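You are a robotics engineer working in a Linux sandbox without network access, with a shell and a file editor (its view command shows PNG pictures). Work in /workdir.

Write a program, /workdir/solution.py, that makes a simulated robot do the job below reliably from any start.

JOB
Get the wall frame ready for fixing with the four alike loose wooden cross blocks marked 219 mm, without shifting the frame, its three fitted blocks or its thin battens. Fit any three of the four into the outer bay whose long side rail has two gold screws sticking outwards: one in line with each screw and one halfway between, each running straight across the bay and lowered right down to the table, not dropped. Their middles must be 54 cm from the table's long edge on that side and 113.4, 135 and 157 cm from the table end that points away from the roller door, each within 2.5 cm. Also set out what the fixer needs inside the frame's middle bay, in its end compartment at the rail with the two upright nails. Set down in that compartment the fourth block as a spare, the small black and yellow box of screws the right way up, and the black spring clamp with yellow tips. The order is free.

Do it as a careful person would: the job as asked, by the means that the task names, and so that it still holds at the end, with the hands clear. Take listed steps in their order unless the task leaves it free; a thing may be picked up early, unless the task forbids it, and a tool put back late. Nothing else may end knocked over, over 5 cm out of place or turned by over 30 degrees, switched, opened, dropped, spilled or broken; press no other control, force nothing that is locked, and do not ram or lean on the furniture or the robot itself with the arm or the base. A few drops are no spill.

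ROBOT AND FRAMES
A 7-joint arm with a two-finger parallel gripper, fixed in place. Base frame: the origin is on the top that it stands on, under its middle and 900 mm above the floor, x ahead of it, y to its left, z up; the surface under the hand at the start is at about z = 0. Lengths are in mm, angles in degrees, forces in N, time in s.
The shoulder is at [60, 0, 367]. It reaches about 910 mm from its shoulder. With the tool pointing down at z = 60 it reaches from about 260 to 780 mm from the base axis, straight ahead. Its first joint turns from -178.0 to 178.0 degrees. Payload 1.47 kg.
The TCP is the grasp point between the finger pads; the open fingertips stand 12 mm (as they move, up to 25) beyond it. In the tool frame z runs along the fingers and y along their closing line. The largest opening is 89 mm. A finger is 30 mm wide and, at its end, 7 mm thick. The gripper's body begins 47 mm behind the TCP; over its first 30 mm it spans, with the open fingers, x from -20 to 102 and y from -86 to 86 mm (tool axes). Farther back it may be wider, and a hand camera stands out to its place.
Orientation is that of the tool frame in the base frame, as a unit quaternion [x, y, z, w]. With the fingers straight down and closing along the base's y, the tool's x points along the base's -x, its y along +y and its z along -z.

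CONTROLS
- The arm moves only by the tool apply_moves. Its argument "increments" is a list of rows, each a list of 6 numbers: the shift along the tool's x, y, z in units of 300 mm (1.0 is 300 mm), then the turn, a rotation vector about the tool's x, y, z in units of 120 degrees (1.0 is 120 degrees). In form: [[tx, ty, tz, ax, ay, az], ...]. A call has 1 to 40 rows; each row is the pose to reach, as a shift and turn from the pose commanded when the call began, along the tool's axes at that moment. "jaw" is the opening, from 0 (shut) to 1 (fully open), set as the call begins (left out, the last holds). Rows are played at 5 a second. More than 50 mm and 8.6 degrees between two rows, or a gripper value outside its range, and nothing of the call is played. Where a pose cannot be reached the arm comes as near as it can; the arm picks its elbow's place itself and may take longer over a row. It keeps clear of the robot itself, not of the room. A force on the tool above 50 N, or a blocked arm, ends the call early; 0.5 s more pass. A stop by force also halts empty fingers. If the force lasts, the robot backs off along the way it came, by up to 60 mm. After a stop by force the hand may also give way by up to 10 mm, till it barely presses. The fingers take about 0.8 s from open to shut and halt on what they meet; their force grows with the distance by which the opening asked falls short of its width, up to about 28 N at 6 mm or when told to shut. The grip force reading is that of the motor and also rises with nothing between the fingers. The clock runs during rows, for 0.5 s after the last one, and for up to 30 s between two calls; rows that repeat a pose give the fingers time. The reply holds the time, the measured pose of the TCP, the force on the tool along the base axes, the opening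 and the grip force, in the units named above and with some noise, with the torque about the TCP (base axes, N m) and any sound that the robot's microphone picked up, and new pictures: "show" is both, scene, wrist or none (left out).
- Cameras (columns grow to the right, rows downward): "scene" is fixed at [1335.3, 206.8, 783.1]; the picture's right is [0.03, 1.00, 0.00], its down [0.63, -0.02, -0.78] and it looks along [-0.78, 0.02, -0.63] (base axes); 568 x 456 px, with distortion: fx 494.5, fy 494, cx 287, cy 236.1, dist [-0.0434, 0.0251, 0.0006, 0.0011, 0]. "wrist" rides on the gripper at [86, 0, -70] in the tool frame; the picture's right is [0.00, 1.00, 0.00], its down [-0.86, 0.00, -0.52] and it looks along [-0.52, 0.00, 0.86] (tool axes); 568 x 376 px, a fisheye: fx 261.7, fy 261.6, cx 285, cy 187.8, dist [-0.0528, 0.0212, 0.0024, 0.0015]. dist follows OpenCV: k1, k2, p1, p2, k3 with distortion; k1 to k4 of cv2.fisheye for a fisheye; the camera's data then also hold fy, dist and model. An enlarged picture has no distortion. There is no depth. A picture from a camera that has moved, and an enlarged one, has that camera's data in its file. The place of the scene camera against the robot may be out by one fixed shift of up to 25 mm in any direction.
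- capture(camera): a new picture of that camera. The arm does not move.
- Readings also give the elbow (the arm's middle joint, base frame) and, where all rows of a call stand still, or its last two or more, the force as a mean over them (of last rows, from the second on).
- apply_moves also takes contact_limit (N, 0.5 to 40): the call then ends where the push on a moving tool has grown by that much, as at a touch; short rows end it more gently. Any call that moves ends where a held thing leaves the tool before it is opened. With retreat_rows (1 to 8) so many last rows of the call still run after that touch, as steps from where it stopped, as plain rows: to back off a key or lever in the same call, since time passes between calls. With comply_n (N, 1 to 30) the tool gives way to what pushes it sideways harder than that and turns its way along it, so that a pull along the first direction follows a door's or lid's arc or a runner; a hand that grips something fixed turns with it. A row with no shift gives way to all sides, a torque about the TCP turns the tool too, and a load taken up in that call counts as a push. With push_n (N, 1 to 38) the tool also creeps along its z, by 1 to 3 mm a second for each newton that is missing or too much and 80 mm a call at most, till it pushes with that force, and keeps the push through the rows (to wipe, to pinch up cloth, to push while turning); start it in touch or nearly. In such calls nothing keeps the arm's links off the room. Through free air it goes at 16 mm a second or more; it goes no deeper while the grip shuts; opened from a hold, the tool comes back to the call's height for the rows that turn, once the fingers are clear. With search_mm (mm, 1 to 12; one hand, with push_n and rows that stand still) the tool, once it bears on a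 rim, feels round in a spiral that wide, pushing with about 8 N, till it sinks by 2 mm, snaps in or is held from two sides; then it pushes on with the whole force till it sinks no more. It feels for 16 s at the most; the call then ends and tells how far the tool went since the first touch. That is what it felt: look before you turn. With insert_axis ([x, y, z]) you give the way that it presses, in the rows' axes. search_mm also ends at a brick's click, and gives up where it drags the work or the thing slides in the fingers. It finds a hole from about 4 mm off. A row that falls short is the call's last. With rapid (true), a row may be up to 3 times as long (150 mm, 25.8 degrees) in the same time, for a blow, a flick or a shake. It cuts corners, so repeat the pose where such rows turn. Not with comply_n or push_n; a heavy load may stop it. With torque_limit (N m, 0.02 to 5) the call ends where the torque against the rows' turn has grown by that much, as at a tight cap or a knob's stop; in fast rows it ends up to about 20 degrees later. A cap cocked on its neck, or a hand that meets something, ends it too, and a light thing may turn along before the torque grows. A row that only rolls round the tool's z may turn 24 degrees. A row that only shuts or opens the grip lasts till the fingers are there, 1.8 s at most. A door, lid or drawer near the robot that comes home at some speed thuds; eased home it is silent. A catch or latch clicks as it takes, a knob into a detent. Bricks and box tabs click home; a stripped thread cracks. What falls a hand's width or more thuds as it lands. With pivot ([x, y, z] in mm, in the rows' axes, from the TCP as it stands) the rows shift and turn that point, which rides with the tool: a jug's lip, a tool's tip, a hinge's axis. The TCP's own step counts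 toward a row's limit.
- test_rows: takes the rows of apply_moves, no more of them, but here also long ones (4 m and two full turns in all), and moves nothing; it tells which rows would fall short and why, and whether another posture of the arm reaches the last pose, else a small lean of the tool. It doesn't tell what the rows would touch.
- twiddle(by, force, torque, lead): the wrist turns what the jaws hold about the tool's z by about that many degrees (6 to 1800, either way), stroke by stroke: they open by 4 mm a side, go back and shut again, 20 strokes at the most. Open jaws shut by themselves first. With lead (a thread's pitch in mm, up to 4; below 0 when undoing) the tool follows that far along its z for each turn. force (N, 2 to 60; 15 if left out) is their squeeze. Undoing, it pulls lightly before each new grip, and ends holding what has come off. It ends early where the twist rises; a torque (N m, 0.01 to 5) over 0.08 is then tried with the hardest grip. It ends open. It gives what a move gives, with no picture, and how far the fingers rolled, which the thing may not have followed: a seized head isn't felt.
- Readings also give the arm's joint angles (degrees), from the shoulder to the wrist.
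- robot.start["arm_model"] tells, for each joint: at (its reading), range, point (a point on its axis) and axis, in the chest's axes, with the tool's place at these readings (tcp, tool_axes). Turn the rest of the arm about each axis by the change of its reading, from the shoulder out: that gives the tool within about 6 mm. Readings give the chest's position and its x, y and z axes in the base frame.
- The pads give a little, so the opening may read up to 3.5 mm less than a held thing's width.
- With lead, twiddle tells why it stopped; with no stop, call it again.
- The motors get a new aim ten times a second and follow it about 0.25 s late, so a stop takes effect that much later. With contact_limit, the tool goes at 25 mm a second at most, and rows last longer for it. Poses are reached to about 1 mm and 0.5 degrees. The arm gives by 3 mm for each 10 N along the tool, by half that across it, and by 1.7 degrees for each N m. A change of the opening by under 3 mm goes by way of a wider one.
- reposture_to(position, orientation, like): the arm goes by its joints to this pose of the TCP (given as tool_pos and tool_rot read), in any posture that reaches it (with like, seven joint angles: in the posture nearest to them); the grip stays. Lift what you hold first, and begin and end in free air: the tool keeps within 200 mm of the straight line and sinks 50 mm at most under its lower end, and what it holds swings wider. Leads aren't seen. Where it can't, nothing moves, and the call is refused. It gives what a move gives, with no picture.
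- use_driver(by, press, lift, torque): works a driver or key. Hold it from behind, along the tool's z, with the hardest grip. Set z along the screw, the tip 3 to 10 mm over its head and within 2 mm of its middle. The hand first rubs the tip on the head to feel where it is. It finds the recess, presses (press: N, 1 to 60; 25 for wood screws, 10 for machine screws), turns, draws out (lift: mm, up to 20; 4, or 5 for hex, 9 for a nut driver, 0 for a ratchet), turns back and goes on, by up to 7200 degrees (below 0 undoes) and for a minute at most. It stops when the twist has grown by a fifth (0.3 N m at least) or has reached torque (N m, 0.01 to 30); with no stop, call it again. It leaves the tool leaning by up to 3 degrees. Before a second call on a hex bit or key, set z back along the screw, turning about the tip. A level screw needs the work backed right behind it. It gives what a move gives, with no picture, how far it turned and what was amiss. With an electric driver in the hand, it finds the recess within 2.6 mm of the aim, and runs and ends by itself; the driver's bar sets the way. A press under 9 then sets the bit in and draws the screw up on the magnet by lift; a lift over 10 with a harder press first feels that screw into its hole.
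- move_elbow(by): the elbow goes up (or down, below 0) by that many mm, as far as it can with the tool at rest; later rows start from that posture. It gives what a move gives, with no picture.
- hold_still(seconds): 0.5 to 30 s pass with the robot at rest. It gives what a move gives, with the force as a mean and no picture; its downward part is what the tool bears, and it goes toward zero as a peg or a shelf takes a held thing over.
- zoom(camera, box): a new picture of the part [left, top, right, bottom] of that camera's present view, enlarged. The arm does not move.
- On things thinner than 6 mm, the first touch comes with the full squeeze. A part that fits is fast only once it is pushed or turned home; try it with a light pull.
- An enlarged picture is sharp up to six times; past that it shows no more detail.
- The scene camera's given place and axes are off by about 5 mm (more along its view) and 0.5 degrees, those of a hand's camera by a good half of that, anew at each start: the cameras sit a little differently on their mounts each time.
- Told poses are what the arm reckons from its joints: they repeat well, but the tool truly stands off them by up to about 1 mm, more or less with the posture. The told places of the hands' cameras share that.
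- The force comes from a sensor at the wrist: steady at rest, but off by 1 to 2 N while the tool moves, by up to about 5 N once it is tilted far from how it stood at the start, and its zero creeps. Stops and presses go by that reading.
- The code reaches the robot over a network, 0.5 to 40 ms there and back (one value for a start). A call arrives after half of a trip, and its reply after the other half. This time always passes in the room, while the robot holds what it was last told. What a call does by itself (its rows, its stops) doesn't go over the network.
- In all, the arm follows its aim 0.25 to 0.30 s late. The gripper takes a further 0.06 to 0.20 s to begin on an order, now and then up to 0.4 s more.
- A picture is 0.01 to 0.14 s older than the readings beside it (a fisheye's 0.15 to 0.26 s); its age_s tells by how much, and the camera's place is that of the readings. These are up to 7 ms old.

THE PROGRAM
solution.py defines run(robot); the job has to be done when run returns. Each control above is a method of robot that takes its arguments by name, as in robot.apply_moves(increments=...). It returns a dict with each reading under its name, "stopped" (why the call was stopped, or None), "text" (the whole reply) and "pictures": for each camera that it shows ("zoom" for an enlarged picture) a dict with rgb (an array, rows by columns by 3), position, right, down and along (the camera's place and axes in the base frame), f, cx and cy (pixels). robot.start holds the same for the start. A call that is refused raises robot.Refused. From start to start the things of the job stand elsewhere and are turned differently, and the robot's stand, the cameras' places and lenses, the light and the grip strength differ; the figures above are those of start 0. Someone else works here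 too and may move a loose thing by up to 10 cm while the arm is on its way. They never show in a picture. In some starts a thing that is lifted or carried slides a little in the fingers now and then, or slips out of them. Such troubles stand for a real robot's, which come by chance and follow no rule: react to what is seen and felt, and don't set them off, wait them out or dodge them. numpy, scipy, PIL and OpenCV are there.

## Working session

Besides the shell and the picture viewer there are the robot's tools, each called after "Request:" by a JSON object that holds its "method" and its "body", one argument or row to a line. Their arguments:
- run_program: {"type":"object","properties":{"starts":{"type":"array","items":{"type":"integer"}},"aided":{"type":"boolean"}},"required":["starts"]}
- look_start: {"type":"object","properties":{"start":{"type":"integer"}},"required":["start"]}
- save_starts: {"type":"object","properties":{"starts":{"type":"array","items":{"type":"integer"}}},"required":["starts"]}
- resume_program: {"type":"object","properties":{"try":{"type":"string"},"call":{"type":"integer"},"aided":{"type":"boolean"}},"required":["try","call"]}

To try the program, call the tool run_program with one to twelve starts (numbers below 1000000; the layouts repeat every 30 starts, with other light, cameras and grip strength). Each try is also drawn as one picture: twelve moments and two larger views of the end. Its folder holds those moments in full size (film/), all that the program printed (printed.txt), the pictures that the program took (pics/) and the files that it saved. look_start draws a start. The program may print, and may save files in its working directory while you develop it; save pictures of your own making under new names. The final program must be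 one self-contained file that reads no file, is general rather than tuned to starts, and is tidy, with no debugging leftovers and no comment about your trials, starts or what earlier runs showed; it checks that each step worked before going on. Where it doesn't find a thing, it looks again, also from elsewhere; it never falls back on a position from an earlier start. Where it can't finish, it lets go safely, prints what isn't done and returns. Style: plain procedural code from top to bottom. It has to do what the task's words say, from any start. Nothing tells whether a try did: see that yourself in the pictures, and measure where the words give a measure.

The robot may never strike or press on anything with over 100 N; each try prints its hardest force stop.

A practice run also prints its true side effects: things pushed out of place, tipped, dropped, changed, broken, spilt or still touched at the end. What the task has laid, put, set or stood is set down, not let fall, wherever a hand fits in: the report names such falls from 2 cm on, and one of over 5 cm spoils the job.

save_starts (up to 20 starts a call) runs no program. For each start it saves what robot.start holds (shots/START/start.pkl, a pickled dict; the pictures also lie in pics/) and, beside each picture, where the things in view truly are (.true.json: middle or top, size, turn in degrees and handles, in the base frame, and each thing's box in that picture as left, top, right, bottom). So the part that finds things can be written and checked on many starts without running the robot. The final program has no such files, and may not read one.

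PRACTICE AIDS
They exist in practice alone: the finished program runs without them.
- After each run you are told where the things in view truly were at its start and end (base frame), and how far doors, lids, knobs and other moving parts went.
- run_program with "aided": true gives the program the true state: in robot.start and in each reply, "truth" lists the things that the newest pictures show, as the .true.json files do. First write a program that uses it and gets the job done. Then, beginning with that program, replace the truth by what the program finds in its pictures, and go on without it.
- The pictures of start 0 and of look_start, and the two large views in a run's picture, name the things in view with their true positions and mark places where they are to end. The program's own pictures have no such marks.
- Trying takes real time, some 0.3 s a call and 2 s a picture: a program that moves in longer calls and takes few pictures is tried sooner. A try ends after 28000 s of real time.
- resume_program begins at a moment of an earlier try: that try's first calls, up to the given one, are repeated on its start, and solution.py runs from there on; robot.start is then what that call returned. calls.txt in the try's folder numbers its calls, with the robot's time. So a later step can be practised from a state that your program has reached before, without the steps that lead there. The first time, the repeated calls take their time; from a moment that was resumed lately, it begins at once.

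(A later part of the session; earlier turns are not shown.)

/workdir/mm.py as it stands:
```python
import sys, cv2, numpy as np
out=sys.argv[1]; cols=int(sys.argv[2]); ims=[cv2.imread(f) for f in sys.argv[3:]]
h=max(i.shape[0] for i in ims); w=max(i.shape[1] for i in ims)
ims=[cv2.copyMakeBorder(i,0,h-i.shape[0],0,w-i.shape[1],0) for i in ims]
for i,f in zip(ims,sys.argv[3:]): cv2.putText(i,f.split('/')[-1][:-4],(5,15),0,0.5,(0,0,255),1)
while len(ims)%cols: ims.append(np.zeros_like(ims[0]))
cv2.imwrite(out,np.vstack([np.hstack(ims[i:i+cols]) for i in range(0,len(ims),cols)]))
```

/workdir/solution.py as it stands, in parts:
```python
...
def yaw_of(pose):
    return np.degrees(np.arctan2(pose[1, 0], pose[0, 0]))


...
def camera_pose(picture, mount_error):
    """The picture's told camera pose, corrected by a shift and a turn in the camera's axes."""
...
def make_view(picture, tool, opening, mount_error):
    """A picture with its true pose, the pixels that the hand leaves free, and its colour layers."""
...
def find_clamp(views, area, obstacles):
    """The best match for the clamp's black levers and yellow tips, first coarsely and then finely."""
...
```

View /workdir/runs/018_start959/film.png

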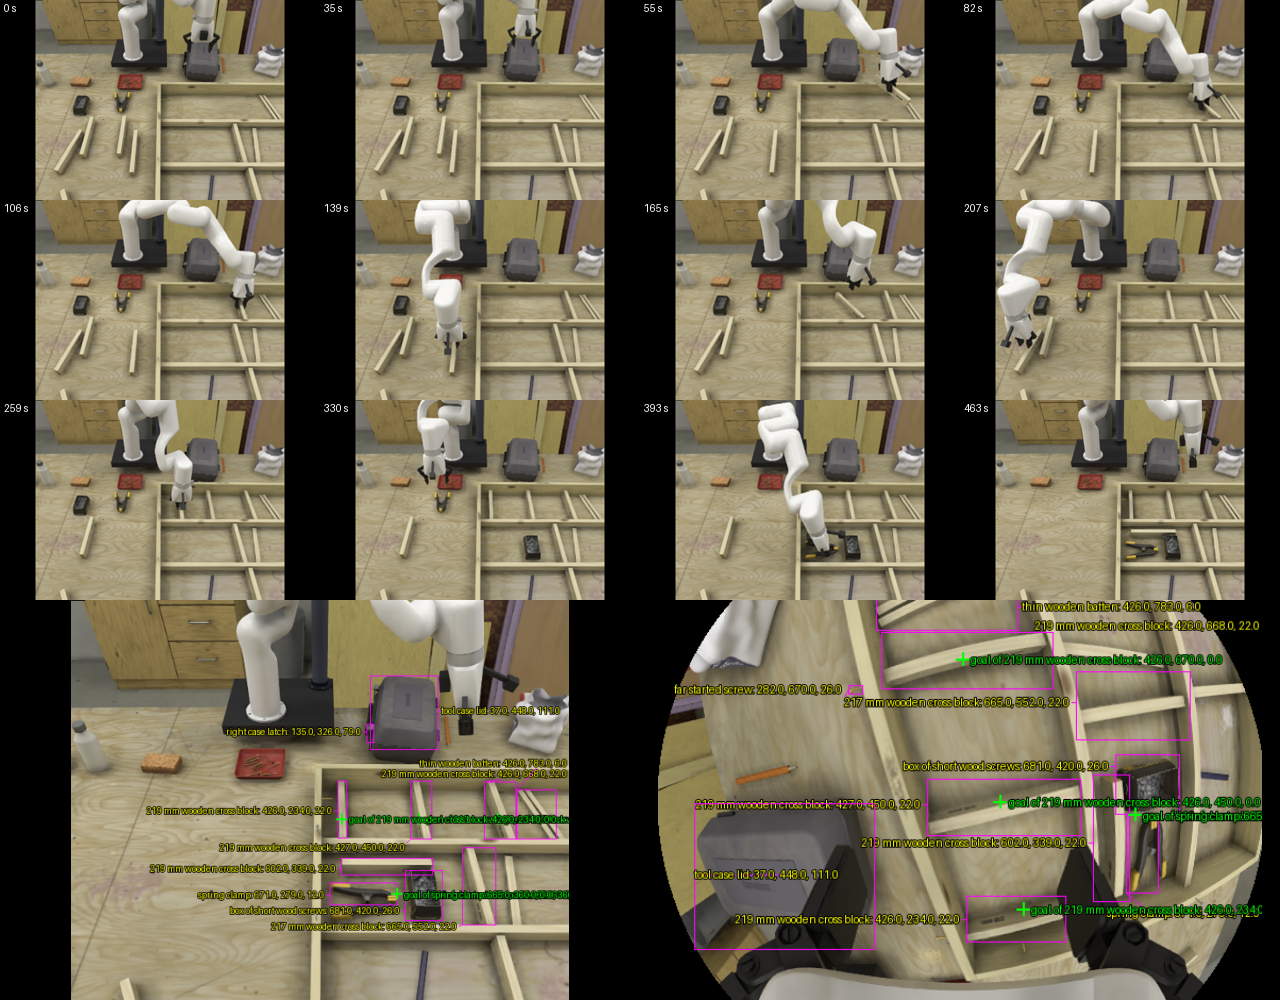

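```bash
cd /workdir && P=runs/018_start959/pics; python3 mm.py v/c959.png 2 $P/217_wrist.png $P/219_wrist.png $P/245_wrist.png $P/247_wrist.png; python3 - <<'E'
import glob,json
for f in sorted(glob.glob('/workdir/runs/018_start711/pics/*_wrist.json'))[-18:-6]:
    print(f[-14:-5],json.load(open(f))['position'],end='; ')
print()
print([l for l in open('/workdir/runs/018_start959/calls.txt').read().splitlines()[183:189]])
E
md5sum solution.py keep/final_016.py runs/018_start959/solution.py; grep -n -i -E "debug|open\(|pickle|truth|import " solution.py
```

```text
183_wrist [512.1, 285.0, 269.3]; 194_wrist [424.8, 354.4, 248.6]; 197_wrist [422.4, -298.6, 294.9]; 199_wrist [423.8, -296.5, 196.6]; 213_wrist [727.6, 418.7, 294.8]; 216_wrist [354.2, -139.0, 254.4]; 220_wrist [427.6, 9.1, 270.7]; 222_wrist [424.9, 4.8, 173.0]; 235_wrist [690.0, 365.3, 266.0]; 238_wrist [793.5, -176.9, 269.5]; 240_wrist [792.4, -177.7, 171.4]; 254_wrist [600.4, 424.7, 264.0]; 
['184 333.6 s apply_moves', '185 333.6 s capture', '186 337.1 s apply_moves', '187 339.7 s apply_moves', '188 340.8 s apply_moves', '189 342.1 s reposture_to']
436f98ccebc75138f637cc1a02a3d070  solution.py
436f98ccebc75138f637cc1a02a3d070  keep/final_016.py
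436f98ccebc75138f637cc1a02a3d070  runs/018_start959/solution.py
11:import functools
12:import itertools
14:import cv2
15:import numpy as np
16:from scipy.optimize import least_squares
17:from scipy.spatial.transform import Rotation
```

View /workdir/v/c959.png

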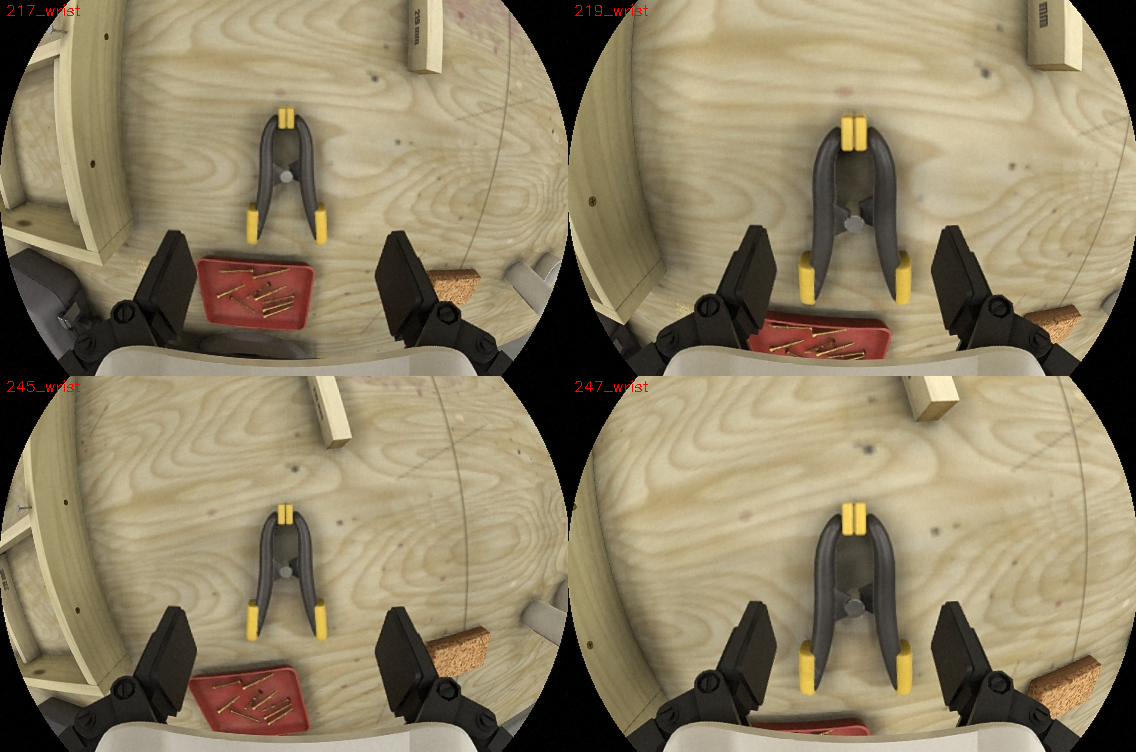

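```bash
cd /workdir && python3 - <<'E'
import json,cv2,numpy as np
import solution as S
def view(run,n):
    d=json.load(open(f'runs/{run}/pics/{n:03d}_wrist.json')); d['rgb']=cv2.imread(f'runs/{run}/pics/{n:03d}_wrist.png')[...,::-1]
    d.setdefault('f',d.get('fx'))
    cam=S.camera_pose(d,np.zeros(6)); m=np.eye(4); m[:3,:3]=np.array([[0,1,0],[-0.856,0,-0.517],[-0.517,0,0.856]]).T; m[:3,3]=S.CAMERA_IN_TOOL
    return S.make_view(d,cam@np.linalg.inv(m),88.8,np.zeros(6))
import glob
for run,ns in (('018_start959',(217,219,245)),('018_start711',(None,216,220,222))):
    for n in ns:
        if n is None: n=int(sorted(glob.glob(f'runs/{run}/pics/*_wrist.json'))[2][-14:-11])
        c=S.find_clamp([view(run,n)],(230,560,-260,160),[])[0]
        print(run,n,c['pose'][:2,3].round(),round(S.yaw_of(c['pose'])),round(float(c['quality']),2))
E
rm -rf __pycache__; md5sum solution.py
```

```text
018_start959 217 [387. -43.] 3 0.85
018_start959 219 [385. -43.] 3 0.92
018_start959 245 [392. -97.] -12 0.81
018_start711 7 [387. -75.] 66 0.83
018_start711 216 [388. -71.] 66 0.81
018_start711 220 [389. -77.] 66 0.8
018_start711 222 [389. -77.] 66 0.85
436f98ccebc75138f637cc1a02a3d070  solution.py
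```

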